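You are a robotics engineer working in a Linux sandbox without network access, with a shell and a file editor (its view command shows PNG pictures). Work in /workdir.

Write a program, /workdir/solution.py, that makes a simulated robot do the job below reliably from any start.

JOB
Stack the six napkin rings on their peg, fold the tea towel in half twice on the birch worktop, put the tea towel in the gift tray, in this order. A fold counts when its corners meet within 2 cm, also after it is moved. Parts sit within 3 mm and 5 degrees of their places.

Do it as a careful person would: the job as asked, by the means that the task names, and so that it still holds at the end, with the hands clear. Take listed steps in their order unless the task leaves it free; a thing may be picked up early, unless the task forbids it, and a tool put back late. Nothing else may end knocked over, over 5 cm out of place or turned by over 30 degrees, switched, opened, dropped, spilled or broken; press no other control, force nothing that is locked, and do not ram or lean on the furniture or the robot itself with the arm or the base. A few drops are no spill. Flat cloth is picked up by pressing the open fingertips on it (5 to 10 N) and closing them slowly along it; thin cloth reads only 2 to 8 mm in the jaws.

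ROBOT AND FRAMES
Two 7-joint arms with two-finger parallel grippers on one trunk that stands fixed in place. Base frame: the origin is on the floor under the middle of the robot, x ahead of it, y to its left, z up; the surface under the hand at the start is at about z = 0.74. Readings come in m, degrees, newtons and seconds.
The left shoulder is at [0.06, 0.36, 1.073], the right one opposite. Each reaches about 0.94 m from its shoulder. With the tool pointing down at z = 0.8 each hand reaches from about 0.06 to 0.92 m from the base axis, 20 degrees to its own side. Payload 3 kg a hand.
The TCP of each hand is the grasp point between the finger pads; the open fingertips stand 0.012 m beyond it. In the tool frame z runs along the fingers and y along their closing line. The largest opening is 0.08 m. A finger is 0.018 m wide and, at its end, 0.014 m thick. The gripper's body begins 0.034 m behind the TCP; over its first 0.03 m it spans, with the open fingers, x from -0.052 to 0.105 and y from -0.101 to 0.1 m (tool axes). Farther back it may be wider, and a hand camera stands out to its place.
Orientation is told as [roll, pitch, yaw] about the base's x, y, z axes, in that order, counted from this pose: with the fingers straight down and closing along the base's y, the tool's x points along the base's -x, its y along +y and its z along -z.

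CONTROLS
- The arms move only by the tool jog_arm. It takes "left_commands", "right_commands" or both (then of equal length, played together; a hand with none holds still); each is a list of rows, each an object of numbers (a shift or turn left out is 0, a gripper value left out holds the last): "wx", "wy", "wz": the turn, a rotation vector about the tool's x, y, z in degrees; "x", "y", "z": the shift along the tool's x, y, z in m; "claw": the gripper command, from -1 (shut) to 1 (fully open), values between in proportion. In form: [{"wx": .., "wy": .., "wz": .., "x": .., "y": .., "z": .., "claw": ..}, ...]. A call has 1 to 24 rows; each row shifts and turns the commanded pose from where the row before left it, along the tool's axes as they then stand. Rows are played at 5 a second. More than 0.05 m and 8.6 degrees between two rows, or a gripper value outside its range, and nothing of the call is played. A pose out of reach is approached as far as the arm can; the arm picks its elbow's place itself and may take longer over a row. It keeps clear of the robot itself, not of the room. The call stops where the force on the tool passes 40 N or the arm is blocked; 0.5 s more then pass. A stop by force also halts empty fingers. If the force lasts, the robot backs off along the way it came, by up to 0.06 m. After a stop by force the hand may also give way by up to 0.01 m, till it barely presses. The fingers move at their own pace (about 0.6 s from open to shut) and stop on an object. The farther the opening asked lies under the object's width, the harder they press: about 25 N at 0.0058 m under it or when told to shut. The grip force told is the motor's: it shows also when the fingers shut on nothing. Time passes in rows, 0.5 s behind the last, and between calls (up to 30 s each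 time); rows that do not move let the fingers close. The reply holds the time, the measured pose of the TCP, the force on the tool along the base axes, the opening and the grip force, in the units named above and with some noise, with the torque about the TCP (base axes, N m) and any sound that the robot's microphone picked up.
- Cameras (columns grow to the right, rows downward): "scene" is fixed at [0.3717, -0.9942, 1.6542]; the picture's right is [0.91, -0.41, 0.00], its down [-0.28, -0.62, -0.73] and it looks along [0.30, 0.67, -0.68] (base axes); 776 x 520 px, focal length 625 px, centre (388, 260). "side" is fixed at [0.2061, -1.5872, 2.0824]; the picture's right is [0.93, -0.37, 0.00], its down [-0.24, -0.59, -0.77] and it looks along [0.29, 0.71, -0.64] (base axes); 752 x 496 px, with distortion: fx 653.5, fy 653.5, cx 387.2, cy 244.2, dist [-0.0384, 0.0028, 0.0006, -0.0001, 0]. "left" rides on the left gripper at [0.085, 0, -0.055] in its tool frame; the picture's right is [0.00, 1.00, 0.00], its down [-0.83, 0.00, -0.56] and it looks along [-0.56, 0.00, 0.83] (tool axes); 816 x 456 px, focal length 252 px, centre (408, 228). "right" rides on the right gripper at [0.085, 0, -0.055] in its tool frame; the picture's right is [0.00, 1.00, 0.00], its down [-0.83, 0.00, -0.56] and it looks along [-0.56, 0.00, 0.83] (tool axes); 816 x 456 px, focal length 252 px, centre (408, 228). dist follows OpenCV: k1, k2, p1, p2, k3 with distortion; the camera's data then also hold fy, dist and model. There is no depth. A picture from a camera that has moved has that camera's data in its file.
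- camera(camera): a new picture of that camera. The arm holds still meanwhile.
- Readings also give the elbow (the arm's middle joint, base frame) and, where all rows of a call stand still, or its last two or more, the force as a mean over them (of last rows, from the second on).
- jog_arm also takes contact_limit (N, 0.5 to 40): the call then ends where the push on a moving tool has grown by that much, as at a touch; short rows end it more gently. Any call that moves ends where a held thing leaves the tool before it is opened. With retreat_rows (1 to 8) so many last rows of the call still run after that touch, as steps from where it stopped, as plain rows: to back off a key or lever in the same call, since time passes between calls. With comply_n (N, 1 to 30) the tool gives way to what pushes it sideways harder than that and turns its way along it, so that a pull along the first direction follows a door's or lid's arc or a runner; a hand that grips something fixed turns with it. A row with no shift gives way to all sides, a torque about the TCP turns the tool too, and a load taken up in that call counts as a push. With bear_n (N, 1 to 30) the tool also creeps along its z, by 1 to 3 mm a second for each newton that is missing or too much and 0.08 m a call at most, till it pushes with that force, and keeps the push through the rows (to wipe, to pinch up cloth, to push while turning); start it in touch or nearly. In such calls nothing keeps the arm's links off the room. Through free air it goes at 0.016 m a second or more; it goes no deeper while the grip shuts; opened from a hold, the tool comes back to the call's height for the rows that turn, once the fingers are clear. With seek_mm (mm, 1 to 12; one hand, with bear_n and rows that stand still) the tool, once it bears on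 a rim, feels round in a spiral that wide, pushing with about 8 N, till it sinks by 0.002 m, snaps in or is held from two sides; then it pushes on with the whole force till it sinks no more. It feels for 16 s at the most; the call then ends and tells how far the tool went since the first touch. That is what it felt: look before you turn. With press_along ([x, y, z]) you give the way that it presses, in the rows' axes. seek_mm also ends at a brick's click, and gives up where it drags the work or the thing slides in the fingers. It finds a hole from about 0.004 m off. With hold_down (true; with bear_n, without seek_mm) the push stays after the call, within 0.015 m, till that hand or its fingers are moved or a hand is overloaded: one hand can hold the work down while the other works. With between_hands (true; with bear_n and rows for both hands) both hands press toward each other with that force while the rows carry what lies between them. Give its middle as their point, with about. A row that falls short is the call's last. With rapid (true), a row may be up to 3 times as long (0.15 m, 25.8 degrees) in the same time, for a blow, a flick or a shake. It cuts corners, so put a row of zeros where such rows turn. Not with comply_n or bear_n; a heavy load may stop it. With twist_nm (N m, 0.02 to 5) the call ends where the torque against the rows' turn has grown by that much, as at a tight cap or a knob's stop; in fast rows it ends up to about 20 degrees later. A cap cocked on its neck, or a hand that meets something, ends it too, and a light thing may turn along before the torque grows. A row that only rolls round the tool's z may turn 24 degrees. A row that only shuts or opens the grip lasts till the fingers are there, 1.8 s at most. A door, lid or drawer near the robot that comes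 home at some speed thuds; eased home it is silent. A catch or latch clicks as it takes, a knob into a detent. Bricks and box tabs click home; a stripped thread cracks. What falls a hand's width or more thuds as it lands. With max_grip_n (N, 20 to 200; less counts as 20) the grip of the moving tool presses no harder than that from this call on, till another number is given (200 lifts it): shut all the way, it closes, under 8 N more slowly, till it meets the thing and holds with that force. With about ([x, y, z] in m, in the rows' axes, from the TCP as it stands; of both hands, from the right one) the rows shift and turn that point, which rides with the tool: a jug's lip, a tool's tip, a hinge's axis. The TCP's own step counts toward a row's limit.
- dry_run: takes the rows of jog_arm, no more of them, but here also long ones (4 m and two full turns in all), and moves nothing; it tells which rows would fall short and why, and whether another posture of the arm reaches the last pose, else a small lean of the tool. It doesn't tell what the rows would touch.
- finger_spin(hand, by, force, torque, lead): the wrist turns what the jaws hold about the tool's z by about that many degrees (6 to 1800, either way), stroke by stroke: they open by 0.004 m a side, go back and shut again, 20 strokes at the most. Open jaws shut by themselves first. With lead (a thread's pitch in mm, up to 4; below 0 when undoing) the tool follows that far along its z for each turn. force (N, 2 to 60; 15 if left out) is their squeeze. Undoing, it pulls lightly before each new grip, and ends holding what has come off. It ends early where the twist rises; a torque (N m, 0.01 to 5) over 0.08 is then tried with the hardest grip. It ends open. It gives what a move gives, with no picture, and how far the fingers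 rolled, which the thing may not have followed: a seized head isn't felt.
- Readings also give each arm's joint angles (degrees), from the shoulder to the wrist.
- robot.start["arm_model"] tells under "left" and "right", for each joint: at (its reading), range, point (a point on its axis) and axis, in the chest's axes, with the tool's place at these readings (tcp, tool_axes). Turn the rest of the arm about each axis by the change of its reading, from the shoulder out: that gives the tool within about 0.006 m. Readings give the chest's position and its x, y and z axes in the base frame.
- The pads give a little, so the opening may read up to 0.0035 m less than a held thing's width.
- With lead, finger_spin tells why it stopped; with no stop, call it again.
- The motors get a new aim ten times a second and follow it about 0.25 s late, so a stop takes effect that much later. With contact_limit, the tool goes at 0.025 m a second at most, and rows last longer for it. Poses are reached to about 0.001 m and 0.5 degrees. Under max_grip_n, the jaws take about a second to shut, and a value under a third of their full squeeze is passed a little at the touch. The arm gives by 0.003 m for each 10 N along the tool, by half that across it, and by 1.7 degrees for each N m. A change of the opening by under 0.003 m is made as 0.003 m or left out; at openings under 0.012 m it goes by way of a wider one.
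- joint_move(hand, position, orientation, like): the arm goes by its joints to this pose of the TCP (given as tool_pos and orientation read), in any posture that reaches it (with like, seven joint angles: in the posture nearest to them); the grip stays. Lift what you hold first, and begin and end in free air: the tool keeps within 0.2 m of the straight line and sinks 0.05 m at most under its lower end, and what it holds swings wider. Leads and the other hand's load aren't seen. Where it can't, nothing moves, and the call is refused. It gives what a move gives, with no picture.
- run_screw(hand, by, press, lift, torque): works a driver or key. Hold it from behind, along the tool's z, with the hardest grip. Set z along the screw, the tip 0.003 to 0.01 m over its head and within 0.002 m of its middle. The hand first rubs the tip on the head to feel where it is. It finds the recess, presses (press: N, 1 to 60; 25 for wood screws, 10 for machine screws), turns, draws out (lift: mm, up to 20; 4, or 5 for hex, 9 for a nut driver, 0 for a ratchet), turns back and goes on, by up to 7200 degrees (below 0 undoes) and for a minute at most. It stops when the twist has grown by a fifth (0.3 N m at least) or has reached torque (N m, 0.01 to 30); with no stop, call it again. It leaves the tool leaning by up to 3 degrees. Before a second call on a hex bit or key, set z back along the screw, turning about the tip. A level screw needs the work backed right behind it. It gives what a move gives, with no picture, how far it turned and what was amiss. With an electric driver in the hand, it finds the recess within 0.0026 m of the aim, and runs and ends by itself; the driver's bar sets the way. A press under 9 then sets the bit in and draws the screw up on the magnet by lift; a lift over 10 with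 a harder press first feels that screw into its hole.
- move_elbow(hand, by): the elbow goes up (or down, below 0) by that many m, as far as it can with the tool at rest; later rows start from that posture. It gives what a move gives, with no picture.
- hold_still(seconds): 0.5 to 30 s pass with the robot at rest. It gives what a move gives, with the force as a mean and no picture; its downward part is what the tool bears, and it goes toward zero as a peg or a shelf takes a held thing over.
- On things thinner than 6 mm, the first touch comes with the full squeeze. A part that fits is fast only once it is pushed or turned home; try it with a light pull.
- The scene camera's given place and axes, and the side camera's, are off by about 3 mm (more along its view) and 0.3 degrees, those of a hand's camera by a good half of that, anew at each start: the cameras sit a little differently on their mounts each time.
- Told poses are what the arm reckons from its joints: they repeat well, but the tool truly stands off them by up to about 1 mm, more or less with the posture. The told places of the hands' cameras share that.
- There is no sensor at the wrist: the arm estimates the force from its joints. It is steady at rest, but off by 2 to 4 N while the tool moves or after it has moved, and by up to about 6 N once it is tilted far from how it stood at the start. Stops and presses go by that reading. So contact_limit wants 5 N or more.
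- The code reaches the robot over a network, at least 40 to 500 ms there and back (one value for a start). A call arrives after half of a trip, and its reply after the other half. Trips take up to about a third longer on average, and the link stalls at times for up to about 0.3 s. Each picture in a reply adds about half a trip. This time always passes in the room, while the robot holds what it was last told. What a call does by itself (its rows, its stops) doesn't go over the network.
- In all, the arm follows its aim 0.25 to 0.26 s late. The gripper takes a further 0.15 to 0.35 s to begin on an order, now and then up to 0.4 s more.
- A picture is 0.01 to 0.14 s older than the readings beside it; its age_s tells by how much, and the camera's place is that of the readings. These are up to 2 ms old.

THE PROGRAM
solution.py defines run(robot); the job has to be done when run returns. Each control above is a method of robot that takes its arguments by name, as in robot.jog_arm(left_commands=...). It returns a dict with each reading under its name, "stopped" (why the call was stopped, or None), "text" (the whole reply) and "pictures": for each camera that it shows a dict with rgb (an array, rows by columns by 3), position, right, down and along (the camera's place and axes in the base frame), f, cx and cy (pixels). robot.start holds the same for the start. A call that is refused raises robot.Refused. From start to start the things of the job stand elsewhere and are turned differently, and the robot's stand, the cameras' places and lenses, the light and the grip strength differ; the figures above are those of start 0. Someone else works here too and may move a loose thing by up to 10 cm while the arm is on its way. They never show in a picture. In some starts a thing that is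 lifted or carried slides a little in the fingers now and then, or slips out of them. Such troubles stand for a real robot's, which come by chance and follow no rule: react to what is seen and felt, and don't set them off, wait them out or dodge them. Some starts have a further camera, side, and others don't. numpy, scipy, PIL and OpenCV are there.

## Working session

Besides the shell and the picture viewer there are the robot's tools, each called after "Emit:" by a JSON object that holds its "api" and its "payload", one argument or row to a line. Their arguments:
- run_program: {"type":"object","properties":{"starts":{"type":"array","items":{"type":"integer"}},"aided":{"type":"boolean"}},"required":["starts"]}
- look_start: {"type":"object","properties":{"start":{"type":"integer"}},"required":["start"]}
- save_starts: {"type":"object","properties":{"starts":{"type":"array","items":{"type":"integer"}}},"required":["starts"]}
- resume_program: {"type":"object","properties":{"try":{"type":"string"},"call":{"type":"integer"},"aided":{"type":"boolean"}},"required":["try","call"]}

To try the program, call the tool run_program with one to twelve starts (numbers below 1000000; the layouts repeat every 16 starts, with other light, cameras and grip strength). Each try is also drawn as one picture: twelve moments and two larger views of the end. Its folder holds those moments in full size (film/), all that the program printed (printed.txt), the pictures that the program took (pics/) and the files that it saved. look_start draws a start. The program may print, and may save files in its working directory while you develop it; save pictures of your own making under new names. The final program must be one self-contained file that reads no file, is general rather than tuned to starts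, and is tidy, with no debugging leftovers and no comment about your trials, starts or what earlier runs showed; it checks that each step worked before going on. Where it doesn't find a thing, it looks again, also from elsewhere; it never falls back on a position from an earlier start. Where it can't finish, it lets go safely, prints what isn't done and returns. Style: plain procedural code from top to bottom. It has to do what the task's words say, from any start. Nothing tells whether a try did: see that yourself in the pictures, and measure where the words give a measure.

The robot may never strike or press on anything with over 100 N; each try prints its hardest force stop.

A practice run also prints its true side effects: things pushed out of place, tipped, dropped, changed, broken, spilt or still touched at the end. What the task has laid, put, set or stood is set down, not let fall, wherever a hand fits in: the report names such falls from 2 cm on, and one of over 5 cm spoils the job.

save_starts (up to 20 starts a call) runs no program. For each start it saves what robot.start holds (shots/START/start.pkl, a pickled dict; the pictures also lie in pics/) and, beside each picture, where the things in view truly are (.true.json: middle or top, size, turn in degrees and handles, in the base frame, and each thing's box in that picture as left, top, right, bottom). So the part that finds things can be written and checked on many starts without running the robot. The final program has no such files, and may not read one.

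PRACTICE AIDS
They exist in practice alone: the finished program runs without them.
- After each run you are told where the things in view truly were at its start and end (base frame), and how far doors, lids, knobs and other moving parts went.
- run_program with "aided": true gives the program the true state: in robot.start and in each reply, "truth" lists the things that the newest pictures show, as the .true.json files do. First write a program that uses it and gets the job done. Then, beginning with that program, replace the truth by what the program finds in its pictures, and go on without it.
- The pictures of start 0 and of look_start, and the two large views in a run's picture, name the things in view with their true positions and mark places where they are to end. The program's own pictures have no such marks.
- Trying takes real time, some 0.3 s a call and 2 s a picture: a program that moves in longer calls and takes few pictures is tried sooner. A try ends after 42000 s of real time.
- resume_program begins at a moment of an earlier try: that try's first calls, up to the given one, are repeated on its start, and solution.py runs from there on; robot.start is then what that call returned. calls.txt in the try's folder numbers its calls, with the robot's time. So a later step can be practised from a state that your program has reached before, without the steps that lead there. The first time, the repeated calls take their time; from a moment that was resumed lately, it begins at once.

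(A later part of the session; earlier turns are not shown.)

Emit:
{"api": "run_program", "payload": {
  "starts": [1488,1489,1490,1491,1492,1493,1494,1495,1496,1497,1498,1499],
  "aided": false
}}

```text
start 1488: the program ran to its end; ended at 441 s after 263 calls; force stops 0; side effects: none; picture: runs/060_start1488/film.png
truly, at the start (base frame, m): napkin ring middle [0.39, 0.337, 0.757], turned 148.0 degrees; napkin ring middle [0.395, 0.437, 0.754], turned 158.0 degrees; napkin ring middle [0.504, 0.313, 0.758], turned -130.0 degrees; napkin ring middle [0.493, 0.432, 0.758], turned 113.0 degrees; napkin ring middle [0.608, 0.268, 0.757], turned 7.0 degrees; napkin ring middle [0.564, 0.432, 0.758], turned -92.0 degrees; tea towel middle [0.677, 0.07, 0.741], its own corners [[0.897, 0.261, 0.741], [0.569, 0.333, 0.75], [0.465, -0.113, 0.741], [0.792, -0.187, 0.741]], 100% lying open; birch worktop top [0.748, -0.01, 0.74], turned -90.0 degrees; gift tray top [0.568, -0.409, 0.744], turned -91.0 degrees; wooden peg middle [0.67, 0.355, 0.818], turned -90.0 degrees; ring board middle [0.553, 0.355, 0.744], turned -90.0 degrees; gift tray middle [0.568, -0.409, 0.752], turned -91.0 degrees
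truly, at the end (base frame, m): napkin ring middle [0.67, 0.357, 0.864], turned -160.0 degrees; napkin ring middle [0.671, 0.356, 0.846], turned 56.0 degrees; napkin ring middle [0.669, 0.355, 0.792], turned -155.0 degrees; napkin ring middle [0.671, 0.356, 0.828], turned 45.0 degrees; napkin ring middle [0.67, 0.356, 0.81], turned -44.0 degrees; napkin ring middle [0.67, 0.355, 0.774], turned -100.0 degrees; tea towel middle [0.56, -0.4, 0.748], its own corners [[0.492, -0.287, 0.745], [0.492, -0.287, 0.755], [0.485, -0.287, 0.751], [0.485, -0.287, 0.747]], 26% lying open; birch worktop top [0.748, -0.01, 0.74], turned -90.0 degrees; gift tray top [0.568, -0.409, 0.744], turned -91.0 degrees; wooden peg middle [0.67, 0.356, 0.818], turned -90.0 degrees; ring board middle [0.553, 0.355, 0.744], turned -90.0 degrees; gift tray middle [0.568, -0.409, 0.752], turned -91.0 degrees
truly, parts that move: pink box inner wall turns from 90 (shut) to 0 (open) degrees: 0 at the start, 0 to 0 on the way, 0 at the end; pink box right front ear turns from 90 (shut) to 0 (open) degrees: -0 at the start, -0 to -0 on the way, -0 at the end; pink box wall top turns from 90 (shut) to 0 (open) degrees: -0 at the start, -0 to -0 on the way, -0 at the end
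Done: the rings are on the peg and the folded towel lies in the tray.

start 1489: the program ran to its end; ended at 486 s after 247 calls; force stops 0; side effects: none; picture: runs/060_start1489/film.png
truly, at the start (base frame, m): napkin ring middle [0.289, 0.271, 0.757], turned -130.0 degrees; napkin ring middle [0.307, 0.39, 0.755], turned 133.0 degrees; napkin ring middle [0.438, 0.257, 0.758], turned 174.0 degrees; napkin ring middle [0.404, 0.347, 0.758], turned -60.0 degrees; napkin ring middle [0.511, 0.219, 0.756], turned -48.0 degrees; napkin ring middle [0.57, 0.392, 0.756], turned 92.0 degrees; tea towel middle [0.688, 0.034, 0.742], its own corners [[0.859, 0.268, 0.741], [0.526, 0.261, 0.768], [0.522, -0.19, 0.741], [0.851, -0.191, 0.757]], 100% lying open; birch worktop top [0.648, -0.06, 0.74], turned -90.0 degrees; gift tray top [0.48, -0.49, 0.744], turned -101.0 degrees; wooden peg middle [0.57, 0.305, 0.818], turned -90.0 degrees; ring board middle [0.453, 0.305, 0.744], turned -90.0 degrees
truly, at the end (base frame, m): napkin ring middle [0.57, 0.305, 0.864], turned -133.0 degrees; napkin ring middle [0.571, 0.306, 0.846], turned -147.0 degrees; napkin ring middle [0.571, 0.304, 0.81], turned -86.0 degrees; napkin ring middle [0.57, 0.306, 0.828], turned -110.0 degrees; napkin ring middle [0.571, 0.306, 0.792], turned 33.0 degrees; napkin ring middle [0.571, 0.306, 0.774], turned -168.0 degrees; tea towel middle [0.474, -0.486, 0.748], its own corners [[0.432, -0.359, 0.745], [0.432, -0.359, 0.749], [0.423, -0.36, 0.748], [0.423, -0.358, 0.746]], 27% lying open; birch worktop top [0.648, -0.06, 0.74], turned -90.0 degrees; gift tray top [0.48, -0.49, 0.744], turned -101.0 degrees; wooden peg middle [0.571, 0.305, 0.818], turned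 -90.0 degrees; ring board middle [0.456, 0.305, 0.744], turned -90.0 degrees; gift tray middle [0.48, -0.49, 0.752], turned -101.0 degrees
truly, parts that move: pink box inner wall turns from 90 (shut) to 0 (open) degrees: 0 at the start, 0 to 0 on the way, 0 at the end; pink box right front ear turns from 90 (shut) to 0 (open) degrees: -0 at the start, -0 to -0 on the way, -0 at the end; pink box wall top turns from 90 (shut) to 0 (open) degrees: -0 at the start, -0 to -0 on the way, -0 at the end
Done: the rings are on the peg and the folded towel lies in the tray.

start 1490: the program ran to its end; ended at 439 s after 240 calls; force stops 0; side effects: none; picture: runs/060_start1490/film.png
truly, at the start (base frame, m): napkin ring middle [0.29, 0.265, 0.757], turned 12.0 degrees; napkin ring middle [0.484, 0.213, 0.756], turned -96.0 degrees; napkin ring middle [0.41, 0.219, 0.757], turned 134.0 degrees; napkin ring middle [0.358, 0.365, 0.758], turned -51.0 degrees; napkin ring middle [0.546, 0.211, 0.755], turned 87.0 degrees; napkin ring middle [0.484, 0.363, 0.758], turned -107.0 degrees; tea towel middle [0.603, 0.044, 0.742], its own corners [[0.751, 0.294, 0.741], [0.417, 0.26, 0.75], [0.458, -0.196, 0.741], [0.793, -0.165, 0.741]], 100% lying open; birch worktop top [0.648, -0.06, 0.74], turned -90.0 degrees; gift tray top [0.512, -0.494, 0.744], turned -91.0 degrees; wooden peg middle [0.57, 0.303, 0.819], turned -90.0 degrees; ring board middle [0.453, 0.305, 0.744], turned -90.0 degrees; card leaflet middle [0.942, -0.06, 0.873], turned -90.0 degrees
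truly, at the end (base frame, m): napkin ring middle [0.569, 0.303, 0.864], turned 11.0 degrees; napkin ring middle [0.57, 0.303, 0.846], turned -98.0 degrees; napkin ring middle [0.569, 0.304, 0.792], turned -161.0 degrees; napkin ring middle [0.571, 0.303, 0.828], turned -71.0 degrees; napkin ring middle [0.569, 0.303, 0.81], turned 79.0 degrees; napkin ring middle [0.569, 0.303, 0.774], turned -102.0 degrees; tea towel middle [0.5, -0.485, 0.748], its own corners [[0.427, -0.372, 0.745], [0.423, -0.372, 0.75], [0.415, -0.379, 0.748], [0.418, -0.375, 0.747]], 26% lying open; birch worktop top [0.648, -0.06, 0.74], turned -90.0 degrees; gift tray top [0.512, -0.494, 0.744], turned -91.0 degrees; wooden peg middle [0.57, 0.303, 0.818], turned -91.0 degrees; ring board middle [0.453, 0.305, 0.744], turned -90.0 degrees; gift tray middle [0.512, -0.494, 0.752], turned -91.0 degrees
truly, parts that move: pink box inner wall turns from 90 (shut) to 0 (open) degrees: 0 at the start, 0 to 0 on the way, 0 at the end; pink box wall top turns from 90 (shut) to 0 (open) degrees: -0 at the start, -0 to -0 on the way, -0 at the end; pink box right front ear turns from 90 (shut) to 0 (open) degrees: -0 at the start, -0 to -0 on the way, -0 at the end
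Done: the rings are on the peg and the folded towel lies in the tray.

start 1491: the program ran to its end; ended at 430 s after 252 calls; force stops 0; side effects: none; picture: runs/060_start1491/film.png
truly, at the start (base frame, m): napkin ring middle [0.427, 0.313, 0.758], turned 89.0 degrees; napkin ring middle [0.413, 0.426, 0.758], turned -155.0 degrees; napkin ring middle [0.504, 0.313, 0.758], turned -130.0 degrees; napkin ring middle [0.504, 0.397, 0.758], turned -60.0 degrees; napkin ring middle [0.576, 0.329, 0.759], turned 26.0 degrees; napkin ring middle [0.621, 0.438, 0.757], turned -83.0 degrees; tea towel middle [0.707, 0.111, 0.742], its own corners [[0.919, 0.31, 0.741], [0.589, 0.371, 0.75], [0.501, -0.08, 0.741], [0.832, -0.143, 0.741]], 100% lying open; birch worktop top [0.748, -0.01, 0.74], turned -90.0 degrees; gift tray top [0.612, -0.445, 0.744], turned -95.0 degrees; wooden peg middle [0.636, 0.339, 0.82], turned -84.0 degrees; ring board middle [0.553, 0.355, 0.744], turned -90.0 degrees
truly, at the end (base frame, m): napkin ring middle [0.637, 0.339, 0.846], turned 30.0 degrees; napkin ring middle [0.635, 0.339, 0.864], turned 145.0 degrees; napkin ring middle [0.635, 0.339, 0.81], turned -109.0 degrees; napkin ring middle [0.635, 0.339, 0.828], turned -81.0 degrees; napkin ring middle [0.636, 0.339, 0.792], turned -175.0 degrees; napkin ring middle [0.636, 0.339, 0.774], turned 16.0 degrees; tea towel middle [0.606, -0.435, 0.749], its own corners [[0.55, -0.317, 0.745], [0.549, -0.318, 0.751], [0.538, -0.318, 0.749], [0.537, -0.316, 0.747]], 26% lying open; birch worktop top [0.748, -0.01, 0.74], turned -90.0 degrees; gift tray top [0.612, -0.444, 0.744], turned -95.0 degrees; wooden peg middle [0.636, 0.339, 0.818], turned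 -83.0 degrees; ring board middle [0.553, 0.355, 0.744], turned -90.0 degrees; gift tray middle [0.612, -0.444, 0.752], turned -95.0 degrees
truly, parts that move: pink box inner wall turns from 90 (shut) to 0 (open) degrees: 0 at the start, 0 to 0 on the way, 0 at the end; pink box wall top turns from 90 (shut) to 0 (open) degrees: -0 at the start, -0 to -0 on the way, -0 at the end; pink box right front ear turns from 90 (shut) to 0 (open) degrees: -0 at the start, -0 to -0 on the way, -0 at the end
Done: the rings are on the peg and the folded towel lies in the tray.

start 1492: the program ran to its end; ended at 511 s after 310 calls; force stops 0; side effects: none; picture: runs/060_start1492/film.png
truly, at the start (base frame, m): napkin ring middle [0.356, 0.382, 0.758], turned 85.0 degrees; napkin ring middle [0.375, 0.461, 0.758], turned -79.0 degrees; napkin ring middle [0.453, 0.389, 0.758], turned 52.0 degrees; napkin ring middle [0.452, 0.468, 0.758], turned 40.0 degrees; napkin ring middle [0.519, 0.308, 0.755], turned -48.0 degrees; napkin ring middle [0.389, 0.31, 0.754], turned -151.0 degrees; tea towel middle [0.645, 0.144, 0.742], its own corners [[0.82, 0.376, 0.741], [0.484, 0.38, 0.75], [0.475, -0.079, 0.741], [0.811, -0.085, 0.741]], 100% lying open; birch worktop top [0.698, 0.04, 0.74], turned -90.0 degrees; gift tray top [0.581, -0.399, 0.744], turned -83.0 degrees; ring board middle [0.503, 0.405, 0.744], turned -90.0 degrees; wooden peg middle [0.619, 0.398, 0.819], turned -94.0 degrees
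truly, at the end (base frame, m): napkin ring middle [0.617, 0.397, 0.864], turned 13.0 degrees; napkin ring middle [0.616, 0.399, 0.846], turned -26.0 degrees; napkin ring middle [0.616, 0.398, 0.774], turned 15.0 degrees; napkin ring middle [0.617, 0.398, 0.792], turned -26.0 degrees; napkin ring middle [0.617, 0.398, 0.81], turned -51.0 degrees; napkin ring middle [0.616, 0.399, 0.828], turned 159.0 degrees; tea towel middle [0.575, -0.389, 0.749], its own corners [[0.495, -0.286, 0.745], [0.494, -0.286, 0.75], [0.486, -0.289, 0.749], [0.482, -0.287, 0.747]], 26% lying open; birch worktop top [0.698, 0.04, 0.74], turned -90.0 degrees; gift tray top [0.581, -0.397, 0.744], turned -83.0 degrees; wooden peg middle [0.616, 0.398, 0.818], turned -93.0 degrees; ring board middle [0.503, 0.405, 0.744], turned -90.0 degrees; gift tray middle [0.581, -0.397, 0.752], turned -83.0 degrees
truly, parts that move: pink box inner wall turns from 90 (shut) to 0 (open) degrees: 0 at the start, 0 to 0 on the way, 0 at the end; pink box wall top turns from 90 (shut) to 0 (open) degrees: -0 at the start, -0 to -0 on the way, -0 at the end; pink box right front ear turns from 90 (shut) to 0 (open) degrees: -0 at the start, -0 to -0 on the way, -0 at the end
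Done: the rings are on the peg and the folded towel lies in the tray.

start 1493: the program ran to its end; ended at 479 s after 240 calls; force stops 0; side effects: none; picture: runs/060_start1493/film.png
truly, at the start (base frame, m): napkin ring middle [0.326, 0.313, 0.758], turned 90.0 degrees; napkin ring middle [0.313, 0.424, 0.758], turned 114.0 degrees; napkin ring middle [0.404, 0.313, 0.758], turned -130.0 degrees; napkin ring middle [0.56, 0.266, 0.757], turned 59.0 degrees; napkin ring middle [0.474, 0.351, 0.758], turned -86.0 degrees; napkin ring middle [0.511, 0.448, 0.754], turned 43.0 degrees; tea towel middle [0.587, 0.049, 0.741], its own corners [[0.771, 0.275, 0.741], [0.434, 0.289, 0.754], [0.41, -0.168, 0.741], [0.745, -0.185, 0.741]], 100% lying open; birch worktop top [0.648, -0.01, 0.74], turned -90.0 degrees; gift tray top [0.46, -0.387, 0.744], turned -91.0 degrees; wooden peg middle [0.57, 0.355, 0.818], turned -90.0 degrees; ring board middle [0.453, 0.355, 0.744], turned -90.0 degrees
truly, at the end (base frame, m): napkin ring middle [0.57, 0.356, 0.846], turned 110.0 degrees; napkin ring middle [0.568, 0.355, 0.864], turned 74.0 degrees; napkin ring middle [0.569, 0.355, 0.828], turned -139.0 degrees; napkin ring middle [0.569, 0.355, 0.81], turned -16.0 degrees; napkin ring middle [0.569, 0.355, 0.774], turned -87.0 degrees; napkin ring middle [0.57, 0.356, 0.792], turned -19.0 degrees; tea towel middle [0.453, -0.378, 0.749], its own corners [[0.388, -0.264, 0.745], [0.386, -0.265, 0.752], [0.379, -0.266, 0.75], [0.38, -0.264, 0.748]], 26% lying open; birch worktop top [0.648, -0.01, 0.74], turned -90.0 degrees; gift tray top [0.46, -0.385, 0.744], turned -91.0 degrees; wooden peg middle [0.569, 0.355, 0.818], turned -90.0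 degrees; gift tray middle [0.46, -0.385, 0.752], turned -91.0 degrees; ring board middle [0.453, 0.355, 0.744], turned -90.0 degrees
truly, parts that move: pink box inner wall turns from 90 (shut) to 0 (open) degrees: 0 at the start, 0 to 0 on the way, 0 at the end; pink box right front ear turns from 90 (shut) to 0 (open) degrees: -0 at the start, -0 to -0 on the way, -0 at the end; pink box wall top turns from 90 (shut) to 0 (open) degrees: -0 at the start, -0 to -0 on the way, -0 at the end
Done: the rings are on the peg and the folded towel lies in the tray.

start 1494: the program ran to its end; ended at 435 s after 242 calls; force stops 0; side effects: none; picture: runs/060_start1494/film.png
truly, at the start (base frame, m): napkin ring middle [0.326, 0.388, 0.758], turned 89.0 degrees; napkin ring middle [0.305, 0.479, 0.758], turned -91.0 degrees; napkin ring middle [0.404, 0.413, 0.758], turned -130.0 degrees; napkin ring middle [0.374, 0.515, 0.758], turned 130.0 degrees; napkin ring middle [0.517, 0.366, 0.756], turned 34.0 degrees; napkin ring middle [0.457, 0.527, 0.758], turned -139.0 degrees; tea towel middle [0.563, 0.186, 0.742], its own corners [[0.786, 0.373, 0.741], [0.46, 0.451, 0.75], [0.348, 0.006, 0.741], [0.674, -0.074, 0.741]], 100% lying open; birch worktop top [0.648, 0.09, 0.74], turned -90.0 degrees; gift tray top [0.474, -0.325, 0.744], turned -83.0 degrees; wooden peg middle [0.57, 0.455, 0.818], turned -90.0 degrees; ring board middle [0.453, 0.455, 0.744], turned -90.0 degrees; card leaflet middle [0.942, 0.09, 0.873], turned -90.0 degrees
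truly, at the end (base frame, m): napkin ring middle [0.57, 0.456, 0.846], turned 69.0 degrees; napkin ring middle [0.569, 0.456, 0.864], turned -91.0 degrees; napkin ring middle [0.569, 0.456, 0.792], turned -129.0 degrees; napkin ring middle [0.569, 0.457, 0.828], turned 133.0 degrees; napkin ring middle [0.57, 0.455, 0.81], turned -13.0 degrees; napkin ring middle [0.568, 0.456, 0.774], turned -139.0 degrees; tea towel middle [0.453, -0.316, 0.749], its own corners [[0.366, -0.215, 0.745], [0.367, -0.215, 0.752], [0.357, -0.22, 0.749], [0.355, -0.217, 0.747]], 26% lying open; birch worktop top [0.648, 0.09, 0.74], turned -90.0 degrees; gift tray top [0.474, -0.324, 0.744], turned -83.0 degrees; wooden peg middle [0.569, 0.456, 0.818], turned -89.0 degrees; gift tray middle [0.474, -0.324, 0.752], turned -83.0 degrees; ring board middle [0.453, 0.455, 0.744], turned -90.0 degrees
truly, parts that move: pink box inner wall turns from 90 (shut) to 0 (open) degrees: 0 at the start, 0 to 0 on the way, 0 at the end; pink box right front ear turns from 90 (shut) to 0 (open) degrees: -0 at the start, -0 to -0 on the way, -0 at the end; pink box wall top turns from 90 (shut) to 0 (open) degrees: -0 at the start, -0 to -0 on the way, -0 at the end
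Done: the rings are on the peg and the folded towel lies in the tray.

start 1495: the program ran to its end; ended at 543 s after 256 calls; force stops 0; side effects: none; picture: runs/060_start1495/film.png
truly, at the start (base frame, m): napkin ring middle [0.359, 0.253, 0.758], turned -152.0 degrees; napkin ring middle [0.354, 0.367, 0.758], turned 29.0 degrees; napkin ring middle [0.454, 0.263, 0.758], turned -130.0 degrees; napkin ring middle [0.454, 0.347, 0.758], turned -61.0 degrees; napkin ring middle [0.579, 0.218, 0.757], turned -15.0 degrees; napkin ring middle [0.598, 0.392, 0.756], turned -46.0 degrees; tea towel middle [0.646, 0.064, 0.742], its own corners [[0.816, 0.3, 0.741], [0.48, 0.297, 0.75], [0.481, -0.163, 0.741], [0.817, -0.161, 0.741]], 100% lying open; birch worktop top [0.698, -0.06, 0.74], turned -90.0 degrees; gift tray top [0.504, -0.473, 0.744], turned -101.0 degrees; wooden peg middle [0.614, 0.282, 0.82], turned -97.0 degrees; ring board middle [0.503, 0.305, 0.744], turned -90.0 degrees
truly, at the end (base frame, m): napkin ring middle [0.613, 0.282, 0.846], turned -141.0 degrees; napkin ring middle [0.613, 0.283, 0.864], turned 100.0 degrees; napkin ring middle [0.614, 0.283, 0.792], turned -132.0 degrees; napkin ring middle [0.612, 0.283, 0.81], turned -102.0 degrees; napkin ring middle [0.615, 0.282, 0.828], turned -10.0 degrees; napkin ring middle [0.613, 0.282, 0.774], turned 53.0 degrees; tea towel middle [0.493, -0.47, 0.751], its own corners [[0.428, -0.354, 0.745], [0.425, -0.361, 0.75], [0.414, -0.365, 0.748], [0.415, -0.362, 0.746]], 25% lying open; birch worktop top [0.698, -0.06, 0.74], turned -90.0 degrees; gift tray top [0.504, -0.473, 0.744], turned -101.0 degrees; wooden peg middle [0.613, 0.282, 0.818],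 turned -97.0 degrees; ring board middle [0.504, 0.305, 0.744], turned -90.0 degrees; gift tray middle [0.504, -0.473, 0.752], turned -101.0 degrees
truly, parts that move: pink box inner wall turns from 90 (shut) to 0 (open) degrees: 0 at the start, 0 to 0 on the way, 0 at the end; pink box right front ear turns from 90 (shut) to 0 (open) degrees: -0 at the start, -0 to -0 on the way, -0 at the end; pink box wall top turns from 90 (shut) to 0 (open) degrees: -0 at the start, -0 to -0 on the way, -0 at the end
Done: the rings are on the peg and the folded towel lies in the tray.

start 1496: the program ran to its end; ended at 407 s after 238 calls; force stops 0; side effects: none; picture: runs/060_start1496/film.png
truly, at the start (base frame, m): napkin ring middle [0.307, 0.413, 0.758], turned -69.0 degrees; napkin ring middle [0.29, 0.497, 0.757], turned -50.0 degrees; napkin ring middle [0.415, 0.412, 0.758], turned 127.0 degrees; napkin ring middle [0.397, 0.544, 0.755], turned -93.0 degrees; napkin ring middle [0.509, 0.369, 0.758], turned 179.0 degrees; napkin ring middle [0.482, 0.497, 0.758], turned 80.0 degrees; tea towel middle [0.604, 0.188, 0.741], its own corners [[0.824, 0.378, 0.741], [0.497, 0.452, 0.75], [0.391, 0.005, 0.741], [0.718, -0.071, 0.741]], 100% lying open; birch worktop top [0.648, 0.09, 0.74], turned -90.0 degrees; gift tray top [0.483, -0.333, 0.744], turned -81.0 degrees; wooden peg middle [0.554, 0.444, 0.819], turned -94.0 degrees; ring board middle [0.453, 0.455, 0.744], turned -90.0 degrees
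truly, at the end (base frame, m): napkin ring middle [0.553, 0.447, 0.846], turned -71.0 degrees; napkin ring middle [0.554, 0.447, 0.864], turned -39.0 degrees; napkin ring middle [0.554, 0.447, 0.792], turned 64.0 degrees; napkin ring middle [0.554, 0.447, 0.81], turned -171.0 degrees; napkin ring middle [0.553, 0.447, 0.828], turned 149.0 degrees; napkin ring middle [0.554, 0.446, 0.774], turned 106.0 degrees; tea towel middle [0.482, -0.322, 0.749], its own corners [[0.394, -0.225, 0.745], [0.388, -0.226, 0.751], [0.384, -0.229, 0.749], [0.385, -0.227, 0.748]], 26% lying open; birch worktop top [0.648, 0.09, 0.74], turned -90.0 degrees; gift tray top [0.483, -0.333, 0.744], turned -81.0 degrees; wooden peg middle [0.554, 0.447, 0.818], turned -93.0 degrees; gift tray middle [0.483, -0.333, 0.752], turned -81.0 degrees; ring board middle [0.453, 0.455, 0.744], turned -90.0 degrees
truly, parts that move: pink box inner wall turns from 90 (shut) to 0 (open) degrees: 0 at the start, 0 to 0 on the way, 0 at the end; pink box wall top turns from 90 (shut) to 0 (open) degrees: -0 at the start, -0 to -0 on the way, -0 at the end; pink box right front ear turns from 90 (shut) to 0 (open) degrees: -0 at the start, -0 to -0 on the way, -0 at the end
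Done: the rings are on the peg and the folded towel lies in the tray.

start 1497: the program ran to its end; ended at 408 s after 247 calls; force stops 0; side effects: none; picture: runs/060_start1497/film.png
truly, at the start (base frame, m): napkin ring middle [0.656, 0.45, 0.754], turned -15.0 degrees; napkin ring middle [0.384, 0.433, 0.754], turned -39.0 degrees; napkin ring middle [0.414, 0.361, 0.758], turned -98.0 degrees; napkin ring middle [0.541, 0.346, 0.758], turned 7.0 degrees; napkin ring middle [0.407, 0.272, 0.756], turned 164.0 degrees; napkin ring middle [0.508, 0.265, 0.756], turned 85.0 degrees; tea towel middle [0.65, 0.077, 0.741], its own corners [[0.841, 0.295, 0.741], [0.506, 0.323, 0.75], [0.465, -0.134, 0.741], [0.8, -0.163, 0.741]], 100% lying open; birch worktop top [0.748, -0.01, 0.74], turned -90.0 degrees; gift tray top [0.538, -0.429, 0.744], turned -99.0 degrees; ring board middle [0.553, 0.355, 0.744], turned -90.0 degrees; wooden peg middle [0.67, 0.355, 0.818], turned -90.0 degrees
truly, at the end (base frame, m): napkin ring middle [0.668, 0.354, 0.774], turned 88.0 degrees; napkin ring middle [0.669, 0.355, 0.846], turned 17.0 degrees; napkin ring middle [0.668, 0.355, 0.828], turned -168.0 degrees; napkin ring middle [0.668, 0.354, 0.792], turned -6.0 degrees; napkin ring middle [0.667, 0.356, 0.864], turned 149.0 degrees; napkin ring middle [0.668, 0.356, 0.81], turned 79.0 degrees; tea towel middle [0.533, -0.417, 0.749], its own corners [[0.482, -0.295, 0.745], [0.479, -0.297, 0.75], [0.471, -0.298, 0.748], [0.471, -0.293, 0.747]], 26% lying open; birch worktop top [0.748, -0.01, 0.74], turned -90.0 degrees; gift tray top [0.538, -0.426, 0.744], turned -99.0 degrees; wooden peg middle [0.668, 0.355, 0.818], turned -90.0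 degrees; ring board middle [0.553, 0.355, 0.744], turned -90.0 degrees; gift tray middle [0.538, -0.426, 0.752], turned -99.0 degrees
truly, parts that move: pink box inner wall turns from 90 (shut) to 0 (open) degrees: 0 at the start, 0 to 0 on the way, 0 at the end; pink box right front ear turns from 90 (shut) to 0 (open) degrees: -0 at the start, -0 to -0 on the way, -0 at the end; pink box wall top turns from 90 (shut) to 0 (open) degrees: -0 at the start, -0 to -0 on the way, -0 at the end
Done: the rings are on the peg and the folded towel lies in the tray.

start 1498: the program ran to its end; ended at 492 s after 242 calls; force stops 0; side effects: none; picture: runs/060_start1498/film.png
truly, at the start (base frame, m): napkin ring middle [0.302, 0.423, 0.758], turned 164.0 degrees; napkin ring middle [0.28, 0.53, 0.754], turned 173.0 degrees; napkin ring middle [0.397, 0.393, 0.758], turned -40.0 degrees; napkin ring middle [0.404, 0.497, 0.758], turned -60.0 degrees; napkin ring middle [0.469, 0.359, 0.754], turned -175.0 degrees; napkin ring middle [0.483, 0.531, 0.758], turned 170.0 degrees; tea towel middle [0.664, 0.173, 0.741], its own corners [[0.82, 0.418, 0.741], [0.485, 0.395, 0.752], [0.512, -0.063, 0.741], [0.845, -0.042, 0.747]], 100% lying open; birch worktop top [0.648, 0.09, 0.74], turned -90.0 degrees; gift tray top [0.5, -0.345, 0.744], turned -96.0 degrees; wooden peg middle [0.57, 0.455, 0.818], turned -90.0 degrees; ring board middle [0.453, 0.455, 0.744], turned -90.0 degrees
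truly, at the end (base frame, m): napkin ring middle [0.57, 0.455, 0.846], turned 154.0 degrees; napkin ring middle [0.569, 0.456, 0.864], turned -177.0 degrees; napkin ring middle [0.57, 0.456, 0.828], turned -111.0 degrees; napkin ring middle [0.569, 0.456, 0.81], turned -48.0 degrees; napkin ring middle [0.569, 0.454, 0.792], turned 125.0 degrees; napkin ring middle [0.569, 0.454, 0.774], turned 169.0 degrees; tea towel middle [0.504, -0.334, 0.748], its own corners [[0.456, -0.217, 0.745], [0.45, -0.217, 0.755], [0.443, -0.216, 0.752], [0.442, -0.216, 0.745]], 26% lying open; birch worktop top [0.648, 0.09, 0.74], turned -90.0 degrees; gift tray top [0.5, -0.343, 0.744], turned -96.0 degrees; wooden peg middle [0.57, 0.455, 0.818], turned -90.0 degrees; gift tray middle [0.5, -0.343, 0.752], turned -96.0 degrees; ring board middle [0.453, 0.455, 0.744], turned -90.0 degrees
truly, parts that move: pink box inner wall turns from 90 (shut) to 0 (open) degrees: 0 at the start, 0 to 0 on the way, 0 at the end; pink box right front ear turns from 90 (shut) to 0 (open) degrees: -0 at the start, -0 to -0 on the way, -0 at the end; pink box wall top turns from 90 (shut) to 0 (open) degrees: -0 at the start, -0 to -0 on the way, -0 at the end
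Done: the rings are on the peg and the folded towel lies in the tray.

start 1499: the program ran to its end; ended at 530 s after 256 calls; force stops 0; side effects: none; picture: runs/060_start1499/film.png
truly, at the start (base frame, m): napkin ring middle [0.39, 0.25, 0.757], turned -177.0 degrees; napkin ring middle [0.388, 0.387, 0.754], turned 5.0 degrees; napkin ring middle [0.503, 0.22, 0.757], turned -115.0 degrees; napkin ring middle [0.451, 0.359, 0.758], turned 85.0 degrees; napkin ring middle [0.596, 0.217, 0.757], turned 147.0 degrees; napkin ring middle [0.617, 0.394, 0.755], turned -157.0 degrees; tea towel middle [0.705, 0.051, 0.742], its own corners [[0.899, 0.268, 0.741], [0.565, 0.299, 0.75], [0.517, -0.157, 0.741], [0.851, -0.191, 0.741]], 100% lying open; birch worktop top [0.748, -0.06, 0.74], turned -90.0 degrees; gift tray top [0.559, -0.47, 0.744], turned -84.0 degrees; wooden peg middle [0.664, 0.285, 0.82], turned -91.0 degrees; ring board middle [0.553, 0.305, 0.744], turned -90.0 degrees
truly, at the end (base frame, m): napkin ring middle [0.664, 0.286, 0.846], turned -172.0 degrees; napkin ring middle [0.663, 0.287, 0.864], turned 14.0 degrees; napkin ring middle [0.663, 0.288, 0.792], turned -16.0 degrees; napkin ring middle [0.662, 0.287, 0.828], turned 55.0 degrees; napkin ring middle [0.663, 0.288, 0.81], turned 143.0 degrees; napkin ring middle [0.662, 0.288, 0.774], turned 125.0 degrees; tea towel middle [0.559, -0.46, 0.75], its own corners [[0.487, -0.354, 0.745], [0.478, -0.355, 0.751], [0.472, -0.357, 0.748], [0.473, -0.355, 0.745]], 26% lying open; birch worktop top [0.748, -0.06, 0.74], turned -90.0 degrees; gift tray top [0.559, -0.468, 0.744], turned -85.0 degrees; wooden peg middle [0.664, 0.288, 0.818], turned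 -90.0 degrees; ring board middle [0.553, 0.305, 0.744], turned -90.0 degrees; gift tray middle [0.559, -0.468, 0.752], turned -85.0 degrees
truly, parts that move: pink box inner wall turns from 90 (shut) to 0 (open) degrees: 0 at the start, 0 to 0 on the way, 0 at the end; pink box right front ear turns from 90 (shut) to 0 (open) degrees: -0 at the start, -0 to -0 on the way, -0 at the end; pink box wall top turns from 90 (shut) to 0 (open) degrees: -0 at the start, -0 to -0 on the way, -0 at the end
Done: the rings are on the peg and the folded towel lies in the tray.
```

```bash
cd /workdir; cp solution.py old/solution_060.py; ls runs/060_start1488; cat > /tmp/m.py <<'E'
import numpy as np, itertools
D={1488:[[0.492,-0.287,0.745],[0.492,-0.287,0.755],[0.485,-0.287,0.751],[0.485,-0.287,0.747]],
1489:[[0.432,-0.359,0.745],[0.432,-0.359,0.749],[0.423,-0.36,0.748],[0.423,-0.358,0.746]],
1490:[[0.427,-0.372,0.745],[0.423,-0.372,0.75],[0.415,-0.379,0.748],[0.418,-0.375,0.747]],
1491:[[0.55,-0.317,0.745],[0.549,-0.318,0.751],[0.538,-0.318,0.749],[0.537,-0.316,0.747]],
1492:[[0.495,-0.286,0.745],[0.494,-0.286,0.75],[0.486,-0.289,0.749],[0.482,-0.287,0.747]],
1493:[[0.388,-0.264,0.745],[0.386,-0.265,0.752],[0.379,-0.266,0.75],[0.38,-0.264,0.748]],
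1494:[[0.366,-0.215,0.745],[0.367,-0.215,0.752],[0.357,-0.22,0.749],[0.355,-0.217,0.747]],
1495:[[0.428,-0.354,0.745],[0.425,-0.361,0.75],[0.414,-0.365,0.748],[0.415,-0.362,0.746]],
1496:[[0.394,-0.225,0.745],[0.388,-0.226,0.751],[0.384,-0.229,0.749],[0.385,-0.227,0.748]],
1497:[[0.482,-0.295,0.745],[0.479,-0.297,0.75],[0.471,-0.298,0.748],[0.471,-0.293,0.747]],
1498:[[0.456,-0.217,0.745],[0.45,-0.217,0.755],[0.443,-0.216,0.752],[0.442,-0.216,0.745]],
1499:[[0.487,-0.354,0.745],[0.478,-0.355,0.751],[0.472,-0.357,0.748],[0.473,-0.355,0.745]]}
for k,C in D.items():
    C=np.array(C); print(k, round(1000*max(np.linalg.norm(a-b) for a in C for b in C),1))
E
python3 /tmp/m.py; for d in runs/060_*; do echo $d; cat $d/printed.txt; grep -ciE "thud|left the tool" $d/calls.txt; done; head -5 runs/060_start1488/calls.txt
```

```text
calls.txt
film
film.png
pics
printed.txt
solution.py
1488 10.6
1489 9.5
1490 14.2
1491 13.2
1492 13.2
1493 10.5
1494 13.2
1495 18.1
1496 11.5
1497 11.8
1498 14.8
1499 15.6
runs/060_start1488
Done: the rings are on the peg and the folded towel lies in the tray.
0
runs/060_start1489
Done: the rings are on the peg and the folded towel lies in the tray.
0
runs/060_start1490
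Done: the rings are on the peg and the folded towel lies in the tray.
0
runs/060_start1491
Done: the rings are on the peg and the folded towel lies in the tray.
0
runs/060_start1492
Done: the rings are on the peg and the folded towel lies in the tray.
0
runs/060_start1493
Done: the rings are on the peg and the folded towel lies in the tray.
0
runs/060_start1494
Done: the rings are on the peg and the folded towel lies in the tray.
0
runs/060_start1495
Done: the rings are on the peg and the folded towel lies in the tray.
0
runs/060_start1496
Done: the rings are on the peg and the folded towel lies in the tray.
0
runs/060_start1497
Done: the rings are on the peg and the folded towel lies in the tray.
0
runs/060_start1498
Done: the rings are on the peg and the folded towel lies in the tray.
0
runs/060_start1499
Done: the rings are on the peg and the folded towel lies in the tray.
0
1 1.4 s jog_arm
2 3.6 s jog_arm
3 3.7 s camera
4 4.0 s camera
5 5.7 s jog_arm
```

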